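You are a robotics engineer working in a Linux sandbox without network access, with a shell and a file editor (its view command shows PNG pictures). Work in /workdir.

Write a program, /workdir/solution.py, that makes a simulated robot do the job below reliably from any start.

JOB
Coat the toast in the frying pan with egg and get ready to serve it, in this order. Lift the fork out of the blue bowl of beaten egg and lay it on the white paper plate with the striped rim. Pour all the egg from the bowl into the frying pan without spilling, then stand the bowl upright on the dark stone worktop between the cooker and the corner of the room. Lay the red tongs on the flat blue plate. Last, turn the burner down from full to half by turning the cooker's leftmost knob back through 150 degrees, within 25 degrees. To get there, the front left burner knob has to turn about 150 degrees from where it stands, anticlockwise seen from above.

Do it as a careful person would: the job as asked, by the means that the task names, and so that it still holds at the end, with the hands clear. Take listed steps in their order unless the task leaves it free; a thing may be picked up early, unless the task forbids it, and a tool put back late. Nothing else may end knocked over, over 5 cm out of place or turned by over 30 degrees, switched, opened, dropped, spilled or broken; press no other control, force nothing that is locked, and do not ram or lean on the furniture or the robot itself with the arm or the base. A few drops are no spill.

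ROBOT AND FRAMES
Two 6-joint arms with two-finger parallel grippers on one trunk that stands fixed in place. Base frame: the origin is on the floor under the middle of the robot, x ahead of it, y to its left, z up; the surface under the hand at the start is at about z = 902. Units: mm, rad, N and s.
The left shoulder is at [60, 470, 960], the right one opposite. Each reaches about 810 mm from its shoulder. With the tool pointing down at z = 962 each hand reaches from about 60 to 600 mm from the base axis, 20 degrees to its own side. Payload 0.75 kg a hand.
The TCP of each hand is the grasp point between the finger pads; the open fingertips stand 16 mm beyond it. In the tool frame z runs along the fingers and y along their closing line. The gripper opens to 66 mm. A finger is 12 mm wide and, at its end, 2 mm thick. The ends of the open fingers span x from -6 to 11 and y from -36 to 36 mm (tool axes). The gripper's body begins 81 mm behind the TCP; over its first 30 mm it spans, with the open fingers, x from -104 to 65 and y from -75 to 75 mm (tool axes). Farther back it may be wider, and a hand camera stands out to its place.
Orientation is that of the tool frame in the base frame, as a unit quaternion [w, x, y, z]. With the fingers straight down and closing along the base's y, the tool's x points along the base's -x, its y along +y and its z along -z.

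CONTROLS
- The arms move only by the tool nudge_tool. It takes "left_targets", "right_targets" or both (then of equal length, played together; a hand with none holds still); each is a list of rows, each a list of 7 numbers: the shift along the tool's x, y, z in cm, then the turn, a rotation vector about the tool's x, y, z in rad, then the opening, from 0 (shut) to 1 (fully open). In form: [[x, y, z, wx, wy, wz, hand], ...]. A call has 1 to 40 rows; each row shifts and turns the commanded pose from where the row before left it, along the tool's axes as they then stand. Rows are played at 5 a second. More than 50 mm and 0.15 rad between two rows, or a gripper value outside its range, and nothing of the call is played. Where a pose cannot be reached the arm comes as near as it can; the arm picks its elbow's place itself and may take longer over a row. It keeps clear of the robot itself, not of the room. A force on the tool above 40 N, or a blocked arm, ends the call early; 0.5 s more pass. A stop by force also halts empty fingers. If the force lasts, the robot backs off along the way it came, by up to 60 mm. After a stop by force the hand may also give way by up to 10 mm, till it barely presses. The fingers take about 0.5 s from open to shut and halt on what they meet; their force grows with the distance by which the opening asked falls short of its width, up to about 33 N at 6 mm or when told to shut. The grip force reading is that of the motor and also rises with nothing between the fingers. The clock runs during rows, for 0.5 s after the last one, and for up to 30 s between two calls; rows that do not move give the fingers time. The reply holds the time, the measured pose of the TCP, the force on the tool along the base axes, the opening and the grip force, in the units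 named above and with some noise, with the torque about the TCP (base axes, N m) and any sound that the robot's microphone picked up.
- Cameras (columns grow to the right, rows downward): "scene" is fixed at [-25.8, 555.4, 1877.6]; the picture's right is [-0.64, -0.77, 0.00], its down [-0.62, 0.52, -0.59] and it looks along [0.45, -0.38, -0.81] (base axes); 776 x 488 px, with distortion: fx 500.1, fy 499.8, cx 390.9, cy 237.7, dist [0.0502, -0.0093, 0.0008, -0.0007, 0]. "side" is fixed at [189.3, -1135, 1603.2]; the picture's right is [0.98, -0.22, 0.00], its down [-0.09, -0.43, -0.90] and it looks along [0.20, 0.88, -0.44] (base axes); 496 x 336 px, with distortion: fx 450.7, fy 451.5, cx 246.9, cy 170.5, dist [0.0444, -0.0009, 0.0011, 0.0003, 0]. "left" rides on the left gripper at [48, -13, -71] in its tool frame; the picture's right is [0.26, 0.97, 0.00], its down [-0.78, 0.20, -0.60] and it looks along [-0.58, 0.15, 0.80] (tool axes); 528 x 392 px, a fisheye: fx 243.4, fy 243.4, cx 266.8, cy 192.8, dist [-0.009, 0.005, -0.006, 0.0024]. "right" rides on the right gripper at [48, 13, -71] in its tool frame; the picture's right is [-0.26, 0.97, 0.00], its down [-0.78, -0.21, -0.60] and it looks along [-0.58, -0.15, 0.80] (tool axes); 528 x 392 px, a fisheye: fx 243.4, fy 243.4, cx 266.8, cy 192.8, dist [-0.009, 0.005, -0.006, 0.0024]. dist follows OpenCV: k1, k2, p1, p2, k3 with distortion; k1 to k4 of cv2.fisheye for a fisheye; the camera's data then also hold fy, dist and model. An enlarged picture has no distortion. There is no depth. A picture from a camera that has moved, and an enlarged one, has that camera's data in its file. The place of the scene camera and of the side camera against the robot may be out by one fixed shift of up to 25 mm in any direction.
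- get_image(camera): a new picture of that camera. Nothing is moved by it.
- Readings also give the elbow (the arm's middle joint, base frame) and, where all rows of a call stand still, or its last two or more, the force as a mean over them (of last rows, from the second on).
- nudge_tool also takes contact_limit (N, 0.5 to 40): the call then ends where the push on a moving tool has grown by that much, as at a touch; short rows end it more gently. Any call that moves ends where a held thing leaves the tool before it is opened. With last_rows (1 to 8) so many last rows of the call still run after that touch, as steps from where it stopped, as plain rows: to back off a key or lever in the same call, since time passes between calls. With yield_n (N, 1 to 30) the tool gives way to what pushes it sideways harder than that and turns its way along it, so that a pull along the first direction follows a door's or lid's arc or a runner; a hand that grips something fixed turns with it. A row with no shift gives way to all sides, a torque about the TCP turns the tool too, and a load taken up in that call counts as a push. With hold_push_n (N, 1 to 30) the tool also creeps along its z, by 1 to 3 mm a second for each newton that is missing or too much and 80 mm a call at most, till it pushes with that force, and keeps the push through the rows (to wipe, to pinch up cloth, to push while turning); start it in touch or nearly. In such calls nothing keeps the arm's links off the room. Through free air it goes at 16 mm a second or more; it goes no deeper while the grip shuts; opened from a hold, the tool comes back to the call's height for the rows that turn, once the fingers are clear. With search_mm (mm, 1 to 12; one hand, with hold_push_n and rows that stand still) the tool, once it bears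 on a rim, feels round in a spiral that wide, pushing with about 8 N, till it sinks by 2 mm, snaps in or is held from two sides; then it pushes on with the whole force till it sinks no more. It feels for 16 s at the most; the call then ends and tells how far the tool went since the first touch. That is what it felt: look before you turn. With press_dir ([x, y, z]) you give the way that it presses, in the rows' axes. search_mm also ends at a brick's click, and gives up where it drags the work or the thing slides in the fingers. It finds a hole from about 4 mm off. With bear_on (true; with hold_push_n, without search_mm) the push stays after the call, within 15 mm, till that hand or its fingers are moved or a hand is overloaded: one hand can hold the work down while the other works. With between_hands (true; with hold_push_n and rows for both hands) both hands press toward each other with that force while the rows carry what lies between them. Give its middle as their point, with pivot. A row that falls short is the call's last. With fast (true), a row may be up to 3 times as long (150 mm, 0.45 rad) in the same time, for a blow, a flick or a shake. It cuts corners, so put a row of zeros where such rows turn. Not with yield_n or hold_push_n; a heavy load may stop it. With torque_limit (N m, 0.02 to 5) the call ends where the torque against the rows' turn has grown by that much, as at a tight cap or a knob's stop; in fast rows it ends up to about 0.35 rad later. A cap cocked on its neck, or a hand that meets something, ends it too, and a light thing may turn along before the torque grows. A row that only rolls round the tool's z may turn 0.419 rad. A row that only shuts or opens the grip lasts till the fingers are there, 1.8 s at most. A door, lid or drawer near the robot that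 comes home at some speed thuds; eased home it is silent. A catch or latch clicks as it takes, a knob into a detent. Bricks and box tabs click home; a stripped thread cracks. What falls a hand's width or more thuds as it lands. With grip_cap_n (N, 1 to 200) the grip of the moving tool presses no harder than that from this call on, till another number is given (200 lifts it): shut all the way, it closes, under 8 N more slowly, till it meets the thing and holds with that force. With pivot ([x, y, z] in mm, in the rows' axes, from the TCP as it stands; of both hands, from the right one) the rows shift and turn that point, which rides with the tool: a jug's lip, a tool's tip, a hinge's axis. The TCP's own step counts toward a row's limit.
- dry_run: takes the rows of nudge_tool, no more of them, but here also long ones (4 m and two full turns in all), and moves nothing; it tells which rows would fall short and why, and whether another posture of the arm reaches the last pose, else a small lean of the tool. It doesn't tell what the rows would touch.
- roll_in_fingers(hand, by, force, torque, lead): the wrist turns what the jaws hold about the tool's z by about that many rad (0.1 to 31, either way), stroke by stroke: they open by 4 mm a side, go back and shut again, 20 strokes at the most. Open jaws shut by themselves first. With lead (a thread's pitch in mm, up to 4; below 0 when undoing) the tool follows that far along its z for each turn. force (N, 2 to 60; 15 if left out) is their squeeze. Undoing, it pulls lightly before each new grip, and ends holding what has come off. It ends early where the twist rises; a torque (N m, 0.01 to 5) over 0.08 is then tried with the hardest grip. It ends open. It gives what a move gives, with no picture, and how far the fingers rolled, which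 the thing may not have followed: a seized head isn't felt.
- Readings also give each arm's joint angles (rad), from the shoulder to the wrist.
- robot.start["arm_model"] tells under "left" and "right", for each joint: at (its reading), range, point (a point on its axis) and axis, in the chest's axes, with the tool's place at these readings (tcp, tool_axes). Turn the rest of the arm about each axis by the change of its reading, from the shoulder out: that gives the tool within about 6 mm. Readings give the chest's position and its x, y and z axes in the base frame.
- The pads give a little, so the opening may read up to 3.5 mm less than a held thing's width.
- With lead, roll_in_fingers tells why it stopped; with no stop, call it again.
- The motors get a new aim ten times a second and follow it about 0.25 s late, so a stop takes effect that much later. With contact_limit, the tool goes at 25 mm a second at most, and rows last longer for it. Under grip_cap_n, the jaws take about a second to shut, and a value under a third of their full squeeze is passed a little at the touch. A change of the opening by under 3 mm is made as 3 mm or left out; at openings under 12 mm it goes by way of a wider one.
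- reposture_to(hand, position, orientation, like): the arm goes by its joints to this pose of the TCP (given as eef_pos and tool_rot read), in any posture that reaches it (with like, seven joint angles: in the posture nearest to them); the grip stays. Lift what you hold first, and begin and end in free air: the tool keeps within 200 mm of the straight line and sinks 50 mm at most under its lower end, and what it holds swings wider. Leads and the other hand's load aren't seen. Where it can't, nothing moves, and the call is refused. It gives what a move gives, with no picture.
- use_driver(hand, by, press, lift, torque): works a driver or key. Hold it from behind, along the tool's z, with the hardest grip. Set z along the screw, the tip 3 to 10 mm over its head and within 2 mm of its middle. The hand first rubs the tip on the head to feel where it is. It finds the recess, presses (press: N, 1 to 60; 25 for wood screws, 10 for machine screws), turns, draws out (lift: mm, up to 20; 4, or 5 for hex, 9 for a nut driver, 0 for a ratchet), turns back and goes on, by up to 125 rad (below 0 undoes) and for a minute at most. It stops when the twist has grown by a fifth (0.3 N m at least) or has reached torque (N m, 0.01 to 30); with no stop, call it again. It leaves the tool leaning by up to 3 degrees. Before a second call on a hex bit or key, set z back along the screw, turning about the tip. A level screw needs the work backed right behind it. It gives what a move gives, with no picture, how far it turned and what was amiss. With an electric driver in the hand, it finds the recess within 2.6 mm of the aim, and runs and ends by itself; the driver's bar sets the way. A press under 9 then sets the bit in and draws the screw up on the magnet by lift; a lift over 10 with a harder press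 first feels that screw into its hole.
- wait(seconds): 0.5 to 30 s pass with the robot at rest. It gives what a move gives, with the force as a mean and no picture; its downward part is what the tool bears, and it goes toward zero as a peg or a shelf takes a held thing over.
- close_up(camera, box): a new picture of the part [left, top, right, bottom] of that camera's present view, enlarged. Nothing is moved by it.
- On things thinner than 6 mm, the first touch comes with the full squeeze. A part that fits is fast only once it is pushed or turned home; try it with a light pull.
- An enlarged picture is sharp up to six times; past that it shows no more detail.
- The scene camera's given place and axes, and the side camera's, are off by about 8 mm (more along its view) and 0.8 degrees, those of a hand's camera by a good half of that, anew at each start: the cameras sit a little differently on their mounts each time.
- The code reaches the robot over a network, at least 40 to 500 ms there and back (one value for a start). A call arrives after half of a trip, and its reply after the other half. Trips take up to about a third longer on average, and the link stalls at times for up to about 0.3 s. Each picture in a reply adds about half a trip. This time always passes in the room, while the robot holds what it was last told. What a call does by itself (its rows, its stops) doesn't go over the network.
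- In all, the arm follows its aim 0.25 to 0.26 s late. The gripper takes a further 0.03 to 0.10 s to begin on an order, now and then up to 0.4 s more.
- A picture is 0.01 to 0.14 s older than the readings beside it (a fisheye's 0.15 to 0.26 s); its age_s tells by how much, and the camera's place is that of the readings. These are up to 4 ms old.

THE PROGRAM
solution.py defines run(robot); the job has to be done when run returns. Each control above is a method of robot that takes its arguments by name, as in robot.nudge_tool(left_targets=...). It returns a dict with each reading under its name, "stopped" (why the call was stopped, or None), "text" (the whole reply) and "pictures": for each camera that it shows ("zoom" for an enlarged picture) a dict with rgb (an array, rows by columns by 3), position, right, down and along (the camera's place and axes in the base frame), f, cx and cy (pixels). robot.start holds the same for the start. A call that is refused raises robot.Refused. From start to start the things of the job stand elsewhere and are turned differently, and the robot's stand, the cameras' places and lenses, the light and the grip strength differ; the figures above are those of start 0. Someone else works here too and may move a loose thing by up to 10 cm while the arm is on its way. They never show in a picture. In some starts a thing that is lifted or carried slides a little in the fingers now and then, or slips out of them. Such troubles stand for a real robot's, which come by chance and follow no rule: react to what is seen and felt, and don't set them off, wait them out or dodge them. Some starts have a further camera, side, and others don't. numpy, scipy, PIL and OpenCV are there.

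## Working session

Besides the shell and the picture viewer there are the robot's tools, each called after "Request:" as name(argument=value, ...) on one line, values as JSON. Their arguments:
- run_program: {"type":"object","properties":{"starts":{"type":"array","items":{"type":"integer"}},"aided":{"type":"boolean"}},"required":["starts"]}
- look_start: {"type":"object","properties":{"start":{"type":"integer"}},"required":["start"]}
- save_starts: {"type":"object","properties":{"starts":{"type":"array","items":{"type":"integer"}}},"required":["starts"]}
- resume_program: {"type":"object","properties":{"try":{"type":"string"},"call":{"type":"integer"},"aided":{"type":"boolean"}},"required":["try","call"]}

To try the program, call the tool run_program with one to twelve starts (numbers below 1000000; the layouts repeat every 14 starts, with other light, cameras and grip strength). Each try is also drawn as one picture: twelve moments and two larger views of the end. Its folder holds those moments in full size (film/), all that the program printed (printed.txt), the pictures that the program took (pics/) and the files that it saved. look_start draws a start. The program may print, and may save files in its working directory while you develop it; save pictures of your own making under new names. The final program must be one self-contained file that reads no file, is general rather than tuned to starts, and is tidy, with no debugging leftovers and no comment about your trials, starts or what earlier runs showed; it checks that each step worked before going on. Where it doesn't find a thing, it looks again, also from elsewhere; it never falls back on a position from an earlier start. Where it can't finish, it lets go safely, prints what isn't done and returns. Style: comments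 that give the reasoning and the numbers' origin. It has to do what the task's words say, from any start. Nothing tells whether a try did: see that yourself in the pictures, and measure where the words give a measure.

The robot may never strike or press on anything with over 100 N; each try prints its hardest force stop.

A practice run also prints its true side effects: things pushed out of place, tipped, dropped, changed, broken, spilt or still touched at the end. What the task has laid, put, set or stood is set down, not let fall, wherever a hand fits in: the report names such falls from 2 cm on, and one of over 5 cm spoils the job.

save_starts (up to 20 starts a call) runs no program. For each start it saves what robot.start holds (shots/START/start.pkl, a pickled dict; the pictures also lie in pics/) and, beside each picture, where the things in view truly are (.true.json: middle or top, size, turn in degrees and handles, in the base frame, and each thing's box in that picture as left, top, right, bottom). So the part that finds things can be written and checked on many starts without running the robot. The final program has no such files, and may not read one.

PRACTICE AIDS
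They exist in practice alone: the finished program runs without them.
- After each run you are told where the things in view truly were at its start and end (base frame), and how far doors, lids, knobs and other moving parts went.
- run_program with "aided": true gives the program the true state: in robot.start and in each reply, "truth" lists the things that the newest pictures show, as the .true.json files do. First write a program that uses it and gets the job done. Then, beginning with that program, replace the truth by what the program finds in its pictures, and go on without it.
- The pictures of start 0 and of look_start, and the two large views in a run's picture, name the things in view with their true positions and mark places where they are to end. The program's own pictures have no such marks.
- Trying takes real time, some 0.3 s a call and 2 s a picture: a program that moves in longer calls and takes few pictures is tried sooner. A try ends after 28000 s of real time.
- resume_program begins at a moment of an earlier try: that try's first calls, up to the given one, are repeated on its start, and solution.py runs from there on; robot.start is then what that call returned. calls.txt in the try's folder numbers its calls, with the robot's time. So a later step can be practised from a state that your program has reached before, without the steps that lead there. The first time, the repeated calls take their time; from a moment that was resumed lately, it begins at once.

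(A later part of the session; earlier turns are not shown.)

View /tmp/m.png

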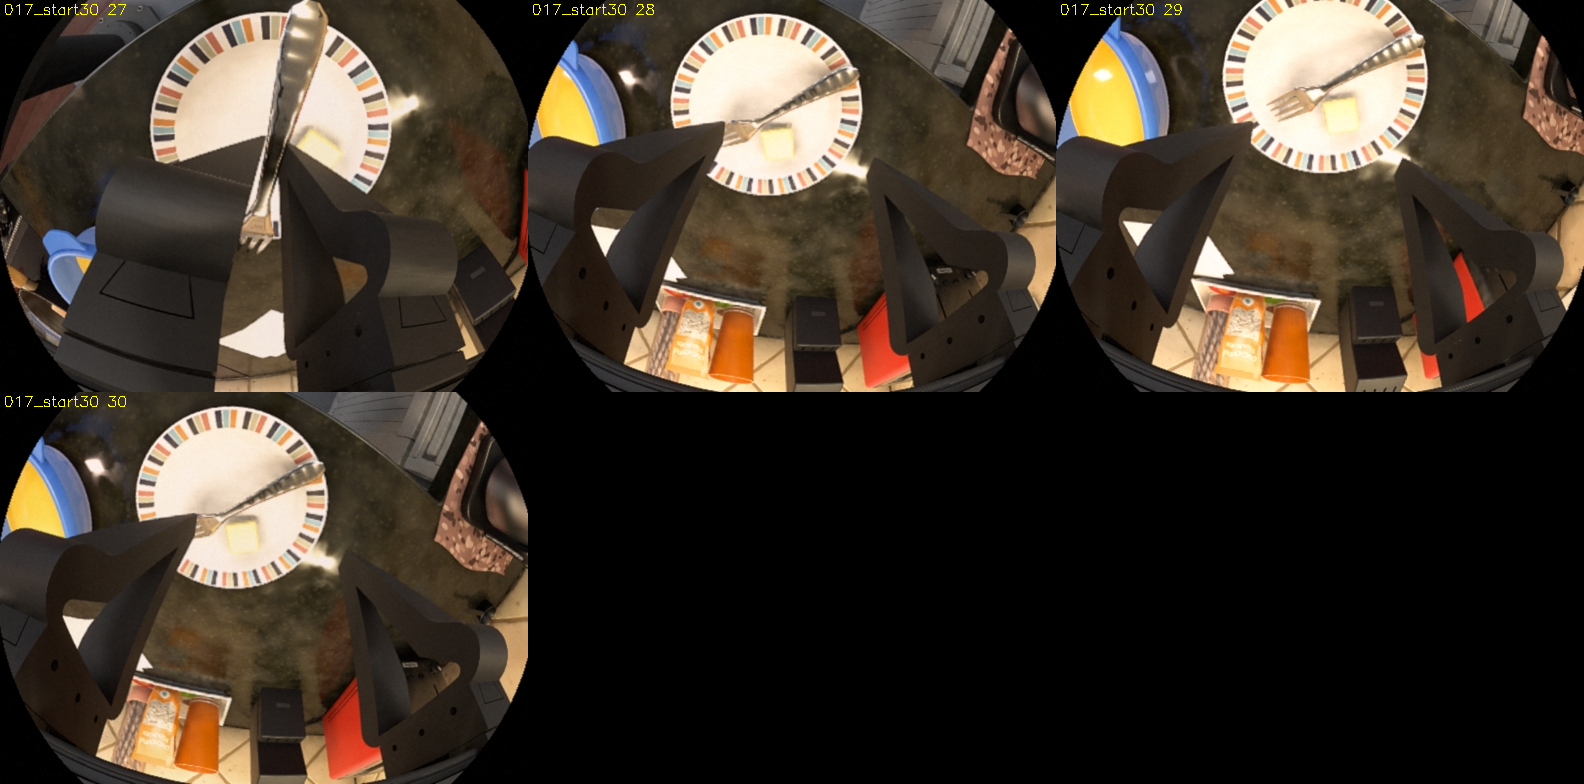

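View /workdir/runs/017_start33/film.png

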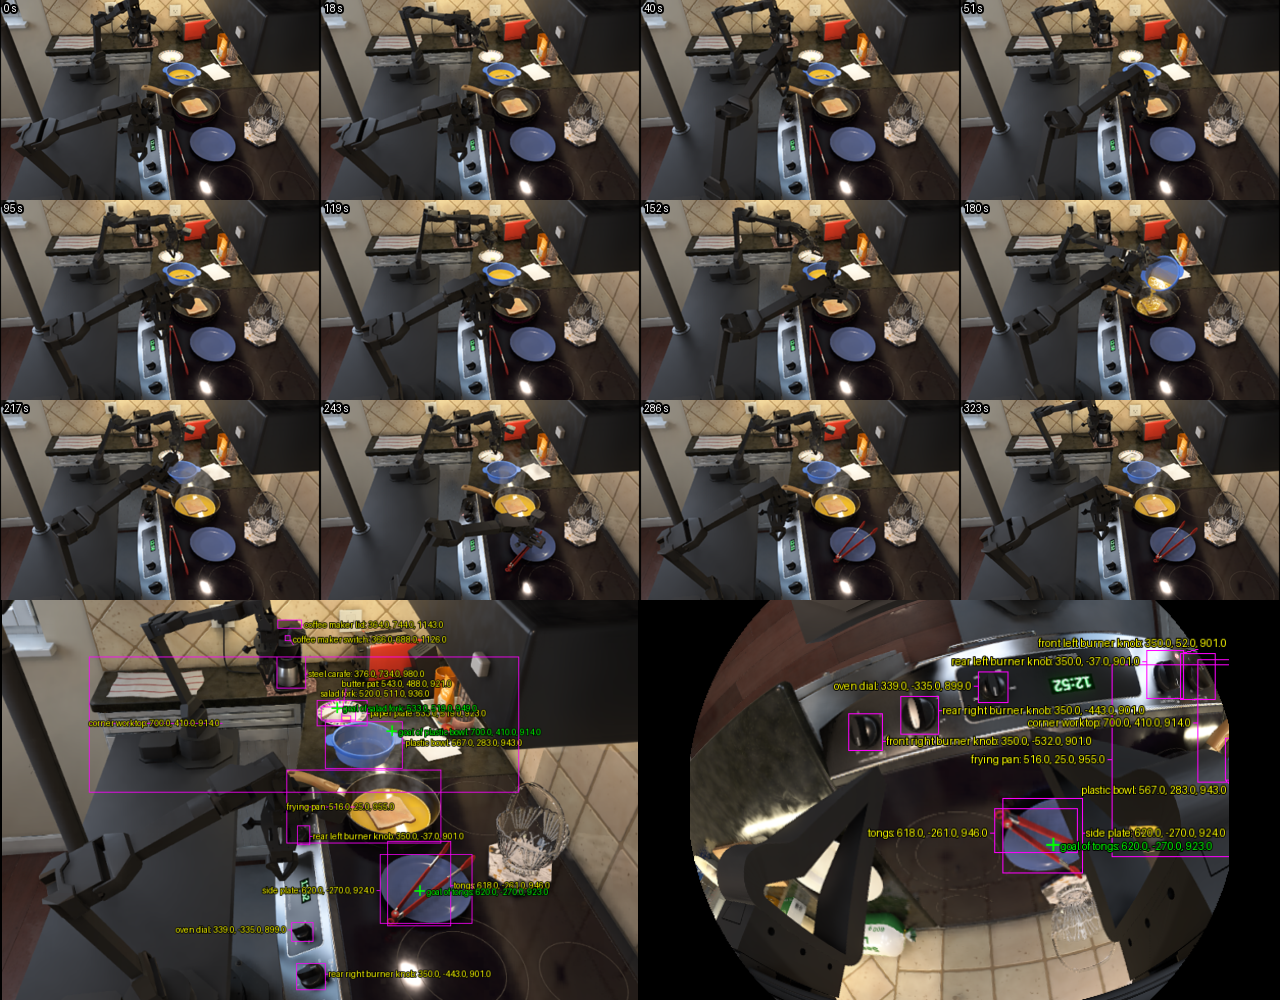

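```bash
cd /workdir && ls dev && wc -l dev/p*.py dev/main.py solution.py && cat dev/p5_move.py
```

```text
base0.py
build.py
cam.py
ed.py
fitq.py
forkset.py
lint.py
load.py
load0.py
main.py
mont.py
p0_dev.py
p1_core.py
p2_arm.py
p3_see.py
p4_plan.py
p5_move.py
plantest.py
poses.py
resume.py
sfm.py
show.py
story.sh
x1.py
x2.py
x3.py
    12 dev/p0_dev.py
   393 dev/p1_core.py
   114 dev/p2_arm.py
   390 dev/p3_see.py
   269 dev/p4_plan.py
   138 dev/p5_move.py
    51 dev/plantest.py
     9 dev/poses.py
   406 dev/main.py
  1722 solution.py
  3504 total


# ---------------------------------------------------------------- getting about and looking

def travel(arm, room, goal, gap=35.0, **pace):
    """Go to a pose, lifting on the way as far as it takes for the hand and its load to pass over everything."""
    stops, path, lifts = [arm.pose, goal], [], []
    if arm.chain.way_margin(*stops) == -np.inf:  # the last joint has to go the long way round
        if arm.held:
            raise Failed("the wrist can't get there without tipping its load")
        stops.insert(1, arm.chain.forward(np.mean([arm.chain.readings(*pose) for pose in stops], axis=0))[:2])
    for a, b in zip(stops, stops[1:]):
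        n = int(max(apart(a, b) / [29, 0.115])) + 1  # about a row at the usual pace
        path += [between(a, b, k / n) for k in range(n + 1)]
    for k, pose in enumerate(path):
        points = np.vstack([hand_points(arm, pose), finger_points(pose, arm.opening)])
        if arm.held:
            points = np.vstack([points, placed(compose(pose, invert(arm.held.grip)), arm.held.points)])
        back = np.array([-lack(room.from_wall(points), 10), 0, 0])
        path[k] = pose[0] + back, pose[1]
        lifts.append(max(0.0, room.rise(points + back, gap)))
    path = [drawn_in(arm, raised(pose, lift)) for pose, lift in zip(path, ndimage.maximum_filter1d(lifts, 3))]
    arm.move(path + [goal], **pace)


def drawn_in(arm, pose):
    """The pose, drawn in level towards the shoulder where the arm would be within 20 mm of straight."""
    w = pose[0] - HAND * pose[1][:, 2] - arm.chain.shoulder
    excess = norm(w[:2]) - np.sqrt(max((UPPER_LEN + FOREARM - 20) ** 2 - w[2] ** 2, 1e4))
    return pose[0] - max(0.0, excess) * unit(at_height(w, 0)), pose[1]


# The left hand's round (the right one's is its mirror image): place above the surface, and yaw, lean and the
# lean's heading in degrees. It stays 200 mm up, and turns and leans every way so that each joint's error shows.
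ROUND = [((330, 130, 230), (0, 0, 0)), ((400, 90, 230), (-20, 20, -20)), ((470, 60, 210), (-40, 35, -40)),
         ((440, 170, 220), (-10, 40, -85)), ((450, 260, 210), (-60, 0, 0)), ((460, 270, 200), (0, 0, 0)),
         ((450, 300, 220), (55, 10, 0)), ((480, 330, 190), (-10, 40, -10)), ((440, 430, 220), (10, 35, 70)),
         ((480, 520, 210), (10, 10, 10)), ((380, 400, 250), (0, 0, 0))]
ROUND_SHIFTS = [(0, 0, 0), (-30, 20, 20), (-15, -20, 40)]
GAZE = unit([-0.31, 0.0, 0.95])  # in the tool's axes: where the camera sees most beside and between the fingers


def look_round(arm, room, shift):
    views, m = [], -arm.chain.mirror
    for (x, y, z), (yaw, lean, lean_to) in ROUND:
        place = np.array([x, m * y, room.top + z]) + shift
        arm.move([(place, tool_down(m * rad(yaw), rad(lean), m * rad(lean_to)))], speed=200, spin=0.7)
        views.append(arm.look())
    return views


def get_bearings(arm, room):
    """Calibrate an arm on a round of pictures, and on further rounds if too few points of the room fit."""
    views = []
    for shift in ROUND_SHIFTS:
        views += look_round(arm, room, shift)
        fitting = calibrate(arm.chain, views)
        SAY(arm.side, fitting, np.degrees(arm.chain.errors[:6]).round(2).tolist(), arm.chain.errors[6:9])  #DEV
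        if (fitting >= 12).sum() >= 8 and np.abs(arm.chain.errors[:6]).max() < rad(12):
            return views
        arm.chain.adopt(np.zeros(12))
        for view in views:
            view.place()
    raise Failed(f"the {arm.side} camera's pictures don't fit together")


def best_of(sightings):
    return max(filter(None, sightings), key=lambda thing: thing.score, default=None)


def first_sight(arm, room, views, name, find):
    """The best sighting of a thing in the pictures of a round; further rounds are added until there is one."""
    fresh = views
    for shift in ROUND_SHIFTS[1:] + [None]:
        thing = best_of(map(find, fresh))
        if thing:
            SAY(name, thing)  #DEV
            return thing
        if shift:
            fresh = look_round(arm, room, shift)
            views += fresh
    raise Failed(f"the {name} is not to be seen")


def viewpoint(arm, target, distance, aside=0.0, lean=0.0):
    """A pose that shows the target from a distance, facing aside from straight out; it leans as the reach asks."""
    facing = heading(target - arm.chain.shoulder) + aside
    camera = np.array([48.0, 13 * arm.chain.mirror, -71.0])
    for lean in np.arange(lean, rad(70), rad(5)):
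        R = tool_down(facing, lean, facing)
        pose = target - R @ (camera + distance * GAZE), R
        if arm.chain.margin(*pose) > 35:
            break
    return drawn_in(arm, pose)


def look_for(arm, room, name, find, near, distance):
    """Find a thing again near where it was: from straight on, from both sides, and at last on a whole round.

    find gets the pictures taken so far, the newest last, and the place to search round.
    """
    arm.opening, views, misses = FULL_OPEN, [], 0
    for _ in range(7):
        farther, aside = [(0, 0.0), (50, 0.7), (50, -0.7)][misses]
        travel(arm, room, viewpoint(arm, near, distance + farther, aside))
        views.append(arm.look())
        thing = find(views, near)
        SAY(name, thing, find_fork.all if name == 'fork' else '')  #DEV
        if thing and level_gap(thing.at, near) < 40:  # farther off it was seen from the side, and less exactly
            return thing
        if not thing and misses == 2:
            thing = first_sight(arm, room, [], name, lambda view: find([view], near))
        near, misses = (thing.at, 0) if thing else (near, misses + 1)
    raise Failed(f"the {name} is not to be seen")


def look_at_knob(arm, room):
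    """See the knob along its axis, or from beside that where glare or the pan's handle hides its marks."""
    arm.opening = FULL_OPEN
    # The knobs are on the cooker's front, a hand's length nearer than the pan's rim.
    near = room.knob.at if room.knob else at_height(room.pan.at - [PAN_R + 120, -50, 0], room.top - 20)
    for facing, shift in (0, 0), (0, 0), (-35, 0), (35, 0), (0, 120), (0, -120), (-60, 0):
        aside = rad(facing) - heading(near - arm.chain.shoulder)
        travel(arm, room, viewpoint(arm, near + [0, shift, 0], 260, aside, rad(7)))
        view = arm.look()
        lamp = find_lamp(view, room.top, near, 40 + 200 * (room.knob is None))
        near = lamp.at - PANEL @ MARKS[0] if lamp and not room.knob else near
        knob = find_knob(view, near)
        SAY('knob', lamp, knob and (knob.at, np.degrees(knob.pointer), knob.score), norm(find_knob.debug[0], axis=1))  #DEV
        if knob:
            room.knob, room.handle = knob, find_handle([view], room.pan, room.handle) or room.handle
            return
    raise Failed("the knob is not to be seen")


def park(arm, room):
    arm.opening = FULL_OPEN
    travel(arm, room, (arm.chain.shoulder * [0, 0.8, 0] + [300, 0, room.top + 230], DOWN))
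```

```bash
cd /workdir && cat dev/main.py
```

```text
# ---------------------------------------------------------------- taking and putting down

def take(arm, pose, held, in_place):
    """From HOVER above: come down on a thing, shut the fingers and lift it a little. Says whether it came along.

    Twice on the way, last with the fingertips just above it, in_place(view) tells whether it is still there. If the
    fingers land on something all the same, the soft joints leave the hand hanging above its aim.
    """
    if not in_place(arm.look()):
        return False
    arm.opening = held.opening
    arm.move([raised(pose, 35)], speed=80)
    arm.settle()
    if in_place(arm.look()) and not arm.follow([pose], speed=50, free=False) and arm.pose[0][2] < pose[0][2] + 9:
        arm.settle()
        arm.grip(0.0, rows=3)
        if held.widths[0] < arm.width < held.widths[1]:
            held.taken_at, arm.held = pose, held
            arm.move([raised(pose, 20)], speed=40)
            return True
        arm.grip(held.opening, rows=2)
    SAY('TAKE FAILED')  #DEV
    arm.move([raised(pose, HOVER)], speed=80)
    return False


def put_down(arm, pose, opening):
    """Lower the held thing until it rests, with the tool at about this pose; let go, rise, and tell where."""
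    arm.move([raised(pose, 15)], speed=70)
    arm.settle()
    # The aim lies 5 mm too deep, so that the thing surely rests; the soft joints make some 7 N of that.
    arm.follow([raised(pose, -5)], speed=25, free=False)
    arm.check_grip()
    where, arm.held = arm.load[0], None
    arm.grip(opening, rows=2)
    arm.move([raised(pose, HOVER)], speed=80)
    return where


def spot_fork(views, room, near):
    """Find the fork on its plate, in the bowl or, once there are three pictures, on the stone.

    A fork that has fallen may lie on its back, so outside the bowl it is taken to lie as low as it can.
    """
    fork = None
    if level_gap(near, room.paper.at) < 150:
        room.paper = find_paper_plate(views[-1], room.top, room.paper.at, 130) or room.paper
        fork = find_fork(views[-1:], room, at_height(room.paper.at, room.top + 17), 40)
    if not fork and level_gap(near, room.bowl.at) < 150:
        room.bowl = find_bowl(views[-1], room.top, room.bowl.at, 130) or room.bowl
        fork = find_fork(views[-1:], room, at_height(room.bowl.at, room.top + FORK_H), 49)
    if not fork and len(views) >= 3:
        fork = find_fork(views, room, at_height(near, room.top + 10), 160)
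    return fork


def spot_tongs(views, room, near):
    """Find the tongs on their plate, or else on the cooker."""
    tongs = None
    if level_gap(near, room.plate.at) < 150:
        room.plate = find_blue_plate(views[-1], room.top, room.plate.at, 130) or room.plate
        tongs = find_tongs(views[-1], at_height(room.plate.at, room.top + TONGS_H + TONGS_UP), 60)
    return tongs or find_tongs(views[-1], at_height(near, room.top + TONGS_H), 160)


# The long things. height: of the gripped part above the worktop. grips: along them from the middle, the first at
# their balance. depth: from the TCP down to the gripped part. opening: 9 mm a side more than their width there.
# widths: between which the shut fingers read when they hold them.
# on_plate: their pose there, from the plate's middle. The tongs span their plate's rim. The fork would slide off
# its plate's slope, so it lies with the tines on the floor and the handle on the rim.
FORK = SimpleNamespace(name="fork", spot=spot_fork, find=find_fork, plate="paper", find_plate=find_paper_plate,
                       height=FORK_H, grips=[0], depth=5.0, opening=30.0, widths=(2, 14), seen_from=190.0,
                       on_plate=(np.array([-17.0, 0, 6]), Ry(rad(4))),
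                       points=np.array([[u, s * np.interp(u, *FORK_SHAPE), -28]
                                        for u in range(-68, 69, 17) for s in (-1, 1)]))
TONGS = SimpleNamespace(name="tongs", spot=spot_tongs, find=lambda views, room, *where: find_tongs(views[-1], *where),
                        plate="plate", find_plate=find_blue_plate,
                        height=TONGS_H, grips=[-30, -55, -80], depth=8.0, opening=58.0, widths=(7, 40), seen_from=270.0,
                        on_plate=(TONGS_UP * UP, np.eye(3)), points=box_points(range(-140, 141, 40), (-25, 25), [-15]))


def pick_up(arm, room, kind, thing):
    """Take a long thing, unless it is no longer where it was seen; says whether it did."""
    def in_place(view):
        now = kind.find([view], room, thing.at, 30, thing.yaw)
        SAY('in place', now)  #DEV
        # The fingers hide one end, so these pictures tell the place across the thing better than along it.
        return now and abs((now.at - thing.at) @ level(thing.yaw + np.pi / 2)) < 7

    grip = best_grip(arm, room, kind, thing, getattr(room, kind.plate))
    SAY('grip', grip[0])  #DEV
    pose = compose(lying(thing), grip)
    travel(arm, room, raised(pose, HOVER), gap=25)
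    return take(arm, pose, Thing(grip=grip, points=kind.points, opening=kind.opening, widths=kind.widths), in_place)


def put_on_plate(arm, room, kind):
    """Carry the held thing over its plate, follow the plate if that was moved, and lay it down. Returns where."""
    grip = arm.held.grip
    for _ in range(4):
        plate = getattr(room, kind.plate)
        cost, pose = best_lay(arm, room, kind, grip, plate, arm.load)
        SAY('lay', cost, pose and np.degrees(heading(pose[1][:, 0])))  #DEV
        if cost == np.inf:
            break
        travel(arm, room, raised(compose(pose, grip), 50), gap=25)
        seen = kind.find_plate(arm.look(), room.top, plate.at, 130) or look_past_load(arm, room, kind, plate)
        SAY('plate', seen)  #DEV
        if not seen:
            break
        setattr(room, kind.plate, seen)
        if level_gap(seen.at, plate.at) < 20:
            return put_down(arm, compose((pose[0] + at_height(seen.at - plate.at, 0), pose[1]), grip), kind.opening)
    return put_back(arm, room)  # to be taken anew, with a grip that suits the plate's new place


def look_past_load(arm, room, kind, plate):
    """The shut fingers hide much of the picture, so look from higher up with the plate well to one side of them."""
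    p, R = arm.pose
    for side in (-1, 1):
        travel(arm, room, drawn_in(arm, (p + 110 * UP + 90 * side * R[:, 1] + 40 * unit(at_height(R[:, 0], 0)), R)))
        seen = kind.find_plate(arm.look(), room.top, plate.at, 150)
        SAY('plate from above', seen)  #DEV
        if seen:
            break
    travel(arm, room, (p, R), gap=25)
    return seen


def put_back(arm, room):
    travel(arm, room, raised(arm.held.taken_at, HOVER), gap=25, speed=80, spin=0.3)
    return put_down(arm, arm.held.taken_at, arm.held.opening)


def lay_on_plate(arm, room, kind, near):
    """Take the thing and lay it on its plate, again if need be, until it is seen to lie there."""
    laid = False  # what has merely fallen onto the plate is taken up and set down properly
    for tries_left in range(7, -1, -1):
        thing = look_for(arm, room, kind.name, lambda views, near: kind.spot(views, room, near), near, kind.seen_from)
        if laid and level_gap(thing.at, getattr(room, kind.plate).at) < 48:  # about half the plate's radius
            return
        if not tries_left:
            raise Failed(f"the {kind.name} won't stay on the plate")
        near = thing.at
        try:
            if pick_up(arm, room, kind, thing):
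                near, laid = at_height(put_on_plate(arm, room, kind), near[2]), True
        except Slipped as slip:
            near, laid = at_height(slip.args[0], near[2]), False
            SAY('slipped', near)  #DEV


# ---------------------------------------------------------------- the steps

def survey(left, right, room):
    """Calibrate both arms and find the things, each in the pictures of the arm that is to work there."""
    for arm in left, right:
        views = get_bearings(arm, room)
        ahead = np.array([520, -200 * arm.chain.mirror, 0])  # the middle of what the arm reaches

        def sight(name, find):
            return first_sight(arm, room, views, name, lambda view: find(view, room.top, ahead, 480))

        if arm is left:
            room.bowl = sight("bowl", find_bowl)
            room.top = room.bowl.at[2] - BOWL_H
            room.paper, room.pan = sight("paper plate", find_paper_plate), sight("pan", find_pan)
            room.butter = best_of(find_butter(view, room.paper) for view in views)
            SAY('butter', room.butter)  #DEV
            room.handle = first_sight(arm, room, views, "pan's handle", lambda view: find_handle([view], room.pan))
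            look_at_knob(arm, room)
            park(arm, room)
        else:
            room.plate = sight("blue plate", find_blue_plate)
            room.tongs = first_sight(arm, room, views, "tongs",
                                     lambda view: find_tongs(view, at_height(room.plate.at, room.top + TONGS_H), 280))


def find_bowl_again(arm, room):
    room.bowl = look_for(arm, room, "bowl", lambda views, near: find_bowl(views[-1], room.top, near, 150),
                         room.bowl.at, 200)


def lay_fork(left, right, room):
    find_bowl_again(left, room)
    room.top = room.bowl.at[2] - BOWL_H
    lay_on_plate(left, room, FORK, at_height(room.bowl.at, room.top + FORK_H))


def lift_bowl(arm, room):
    def in_place(view):
        now = bowl_roughly(view, room.top, room.bowl.at, 40)
        SAY('bowl now', now)  #DEV
        return now is not None and level_gap(now, room.bowl.at) < 13

    for _ in range(5):
        find_bowl_again(arm, room)
        yaw, grip = best_rim_grip(arm, room)
        pose, ears = compose((room.bowl.at, Rz(yaw)), grip), room.bowl.ears - yaw
        travel(arm, room, raised(pose, HOVER), gap=25)
        held = Thing(grip=grip, points=bowl_points(ears), ears=ears, opening=36.0, widths=(1.5, 9))
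        if take(arm, pose, held, in_place):
            room.bowl = None
            return
    raise Failed("the bowl can't be gripped")


def watch_pan(arm, room, aside=0.0):
    """Put the right camera where it sees the pan and what is held over it, with the hand 250 mm from both."""
    travel(arm, room, viewpoint(arm, room.pan.at + 40 * UP, 350, rad(25) + aside, rad(40)))
    return arm.look()


def check_seat(arm):
    """See how the bowl sits in the fingers, and take that as the grip. Says whether it has turned there."""
    grip = seat_of_bowl(arm.look(), arm.held.grip)
    SAY('seat', grip is not None, getattr(seat_of_bowl, 'debug', None))  #DEV
    turned = grip is not None and apart(grip, arm.held.grip)[1] > rad(4)  # the fit is good to about 2 degrees
    if turned:
        arm.held.grip = grip
    return turned


def carry_to_pan(left, right, room):
    """Bring the bowl level to where the pour starts, until neither the pan nor the grip is seen to have changed."""
    check_seat(left)
    for aside in 0.0, 0.0, -0.4, 0.3, 0.0:
        held, bowl = left.held, left.load
        cost, pour = best_pour(left, room, held.grip, held.ears, pours_for(left, room, held.grip),
                               (at_height(bowl[0], room.top + BOWL_H + HOVER), Rz(heading(bowl[1][:, 0]))))
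        SAY('pour', cost, pour and (np.degrees(pour[:2]), pour[2]))  #DEV
        if cost == np.inf:
            return None
        start = pour_pose(left, room, held.grip, held.points, pour, 0.0)[0]
        travel(left, room, compose(start, held.grip), gap=24, speed=70, spin=0.3)  # slowly: the egg mustn't slop
        left.settle(5)
        view = watch_pan(right, room, aside) if aside else right.look()
        turned, pan = check_seat(left), find_pan(view, room.top, room.pan.at, 130)
        SAY('pan', pan)  #DEV
        if pan and level_gap(pan.at, room.pan.at) > 15:
            room.pan, room.handle = pan, find_handle([view], pan, room.handle) or room.handle
        elif pan and not turned:
            return pour
    raise Failed("the pan is not to be seen")


def tip_bowl(arm, room, pour):
    """Tip the bowl about its lip, let it run out, and tip it back."""
    def poses(tilts):
        return [compose(pour_pose(arm, room, arm.held.grip, arm.held.points, pour, tilt)[0], arm.held.grip)
                for tilt in tilts]

    tilts = np.linspace(0, LAST_TILT, 19)
    if DRY: tilts = tilts / 12  #DEV
    # In stages, so that the joints' lag and the bowl's seat are learned afresh; the slow pace keeps the stream thin.
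    for stage in np.array_split(tilts[1:], 5):
        arm.move(poses(stage), speed=60, spin=0.16, rest=0)
        check_seat(arm)
    arm.move(poses(tilts[-1:]), speed=60, spin=0.16, rest=10)
    arm.move(poses(tilts[-2::-2]), speed=100, spin=0.5)
    check_seat(arm)


def find_pan_again(arm, room):
    room.pan = look_for(arm, room, "pan", lambda views, near: find_pan(views[-1], room.top, near, 150),
                        room.pan.at, 280)


def agree_on_pan(left, right, room):
    """Both cameras look at the pan; what they differ by is how far the right arm's frame is off from the left's."""
    for aside in 0.0, -0.4, 0.3:
        find_pan_again(left, room)
        view = watch_pan(right, room, aside)
        pan = find_pan(view, room.top, room.pan.at, 150)
        SAY('right sees pan', pan)  #DEV
        if pan and norm(pan.at - room.pan.at) < 25:
            right.chain.shift = right.chain.shift + room.pan.at - pan.at
            room.handle = find_handle([view], pan, room.handle) or room.handle
            return
    raise Failed("the cameras don't agree on the pan")


def bowl_near(room, place):
    room.bowl = Thing(at=at_height(place, room.top + BOWL_H), ears=0.0)


def pour_egg(left, right, room):
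    """Pour until the bowl's floor is seen bare and the pan's floor yellow round the toast."""
    agree_on_pan(left, right, room)
    for _ in range(4):
        try:
            if not left.held:
                lift_bowl(left, room)
            pour = carry_to_pan(left, right, room)
            if not pour:  # the pan was moved to where this grip doesn't reach
                stand_bowl(left, right, room)
                continue
            tip_bowl(left, room, pour)
        except Slipped as slip:
            bowl_near(room, slip.args[0])
            continue
        in_bowl = egg_share(left.look(), compose(left.load, (-50 * UP, np.eye(3))), 0, 76)
        in_pan = egg_share(right.look(), (at_height(room.pan.at, room.top + 12), np.eye(3)), 74, 94)
        SAY('egg', in_bowl, in_pan)  #DEV
        if DRY: return  #DEV
        if in_bowl < 0.1 and in_pan > 0.2:
            return
    raise Failed("the egg isn't all in the pan")


def stand_bowl(left, right, room):
    """Stand the bowl on the worktop, again if need be, until its rim is seen there, level and at its height."""
    for _ in range(3):
        try:
            if not left.held:
                lift_bowl(left, room)
            pose = compose(best_stand(left, room), left.held.grip)
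            SAY('stand', compose(pose, invert(left.held.grip))[0])  #DEV
            travel(left, room, raised(pose, 50), gap=24, speed=90, spin=0.4)
            if check_seat(left):
                pose = compose(best_stand(left, room), left.held.grip)
                travel(left, room, raised(pose, 50), gap=24, speed=90, spin=0.4)
            bowl_near(room, put_down(left, pose, left.held.opening))
        except Slipped as slip:
            bowl_near(room, slip.args[0])
        find_bowl_again(left, room)
        if room.bowl.at[1] > room.knob.at[1] + STONE_FROM + FOOT_R and abs(room.bowl.at[2] - room.top - BOWL_H) < 10:
            return
    raise Failed("the bowl doesn't stand on the worktop")


def lay_tongs(left, right, room):
    lay_on_plate(right, room, TONGS, room.tongs.at)
    park(right, room)


def turn_knob(left, right, room):
    """Turn the knob by 150 degrees, and correct until its pointer is seen within 12 of that."""
    find_pan_again(left, room)  # its handle is close to the knob
    look_at_knob(left, room)
    target = room.knob.pointer + rad(150)
    for _ in range(4):
        poses = best_turn(left, room, wrap(target - room.knob.pointer))
        travel(left, room, poses[0], gap=20)
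        left.opening = KNOB_OPENING
        for pose in poses[2:4]:
            left.move([pose], speed=60)
            left.settle()
        left.grip(0.0, rows=3)
        if 8 < left.width < 24:  # else the fingers have missed the bar, or hold the round base
            left.follow(poses[4:-3], spin=0.5, free=False)
            way_out = [(left.pose[0] - back * left.pose[1][:, 2], left.pose[1]) for back in (25, 100)]
        else:
            way_out = poses[2::-1]
        left.grip(KNOB_OPENING, rows=2)
        left.move(way_out, speed=80)
        look_at_knob(left, room)
        if abs(wrap(target - room.knob.pointer)) < rad(12):
            return
    if abs(wrap(target - room.knob.pointer)) > rad(20):
        raise Failed("the knob doesn't follow the fingers")


STEPS = [("finding the things", survey), ("laying the fork on the paper plate", lay_fork),
         ("pouring the egg into the pan", pour_egg), ("standing the bowl on the worktop", stand_bowl),
         ("laying the tongs on the blue plate", lay_tongs), ("turning the burner down", turn_knob)]


def let_go(arm, room):
    """Put back whatever the hand still holds, and take the hand out of the way."""
    if arm.held:
        put_back(arm, room)
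    if room.handle:
        park(arm, room)


def run(robot):
    left, right, room = Arm(robot, "left"), Arm(robot, "right"), Room()
    for number, (name, step) in enumerate(STEPS):
        try:
            SAY('STEP', name)  #DEV
            step(left, right, room)
            if DROP and step is lay_fork: lay_tongs(left, right, room); return  #DEV
        except (Failed, Slipped, robot.Refused) as trouble:
            print(f"Stopped while {name}: {trouble}.")
            print("Not done:", "; ".join(name for name, _ in STEPS[number:]))
            break
    for arm in left, right:
        try:
            let_go(arm, room)
        except (Failed, Slipped, robot.Refused) as trouble:
            print(f"The {arm.side} hand could not be taken clear: {trouble}")
_travel = travel; _dropped = set()  #DEV
def travel(arm, room, goal, **k):  #DEV
    if DROP and arm.held and arm.held.opening != 36 and arm.side not in _dropped:  #DEV
        _dropped.add(arm.side); f = 0.1 + (0.6 if arm.side == 'left' else 0.8) * (abs(arm.robot.start['left_ft_force'][0] * 7.3 + arm.robot.start['right_ft_force'][2] * 3.1 + arm.chain.mirror * .2) % 1)  #DEV
        mid = between(raised(arm.pose, 30), goal, f); _travel(arm, room, raised(mid, max(0, room.rise(placed(compose(mid, invert(arm.held.grip)), arm.held.points), 25))), **k)  #DEV
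        SAY('DROP', f, arm.load[0]); arm.grip(50.0, rows=3); arm.grip(0.0, rows=3); arm.check_grip()  #DEV
    return _travel(arm, room, goal, **k)  #DEV
_run = run  #DEV
def run(robot):  #DEV
    try: _run(robot)  #DEV
    except Exception: traceback.print_exc()  #DEV
    finally: DUMP()  #DEV
```

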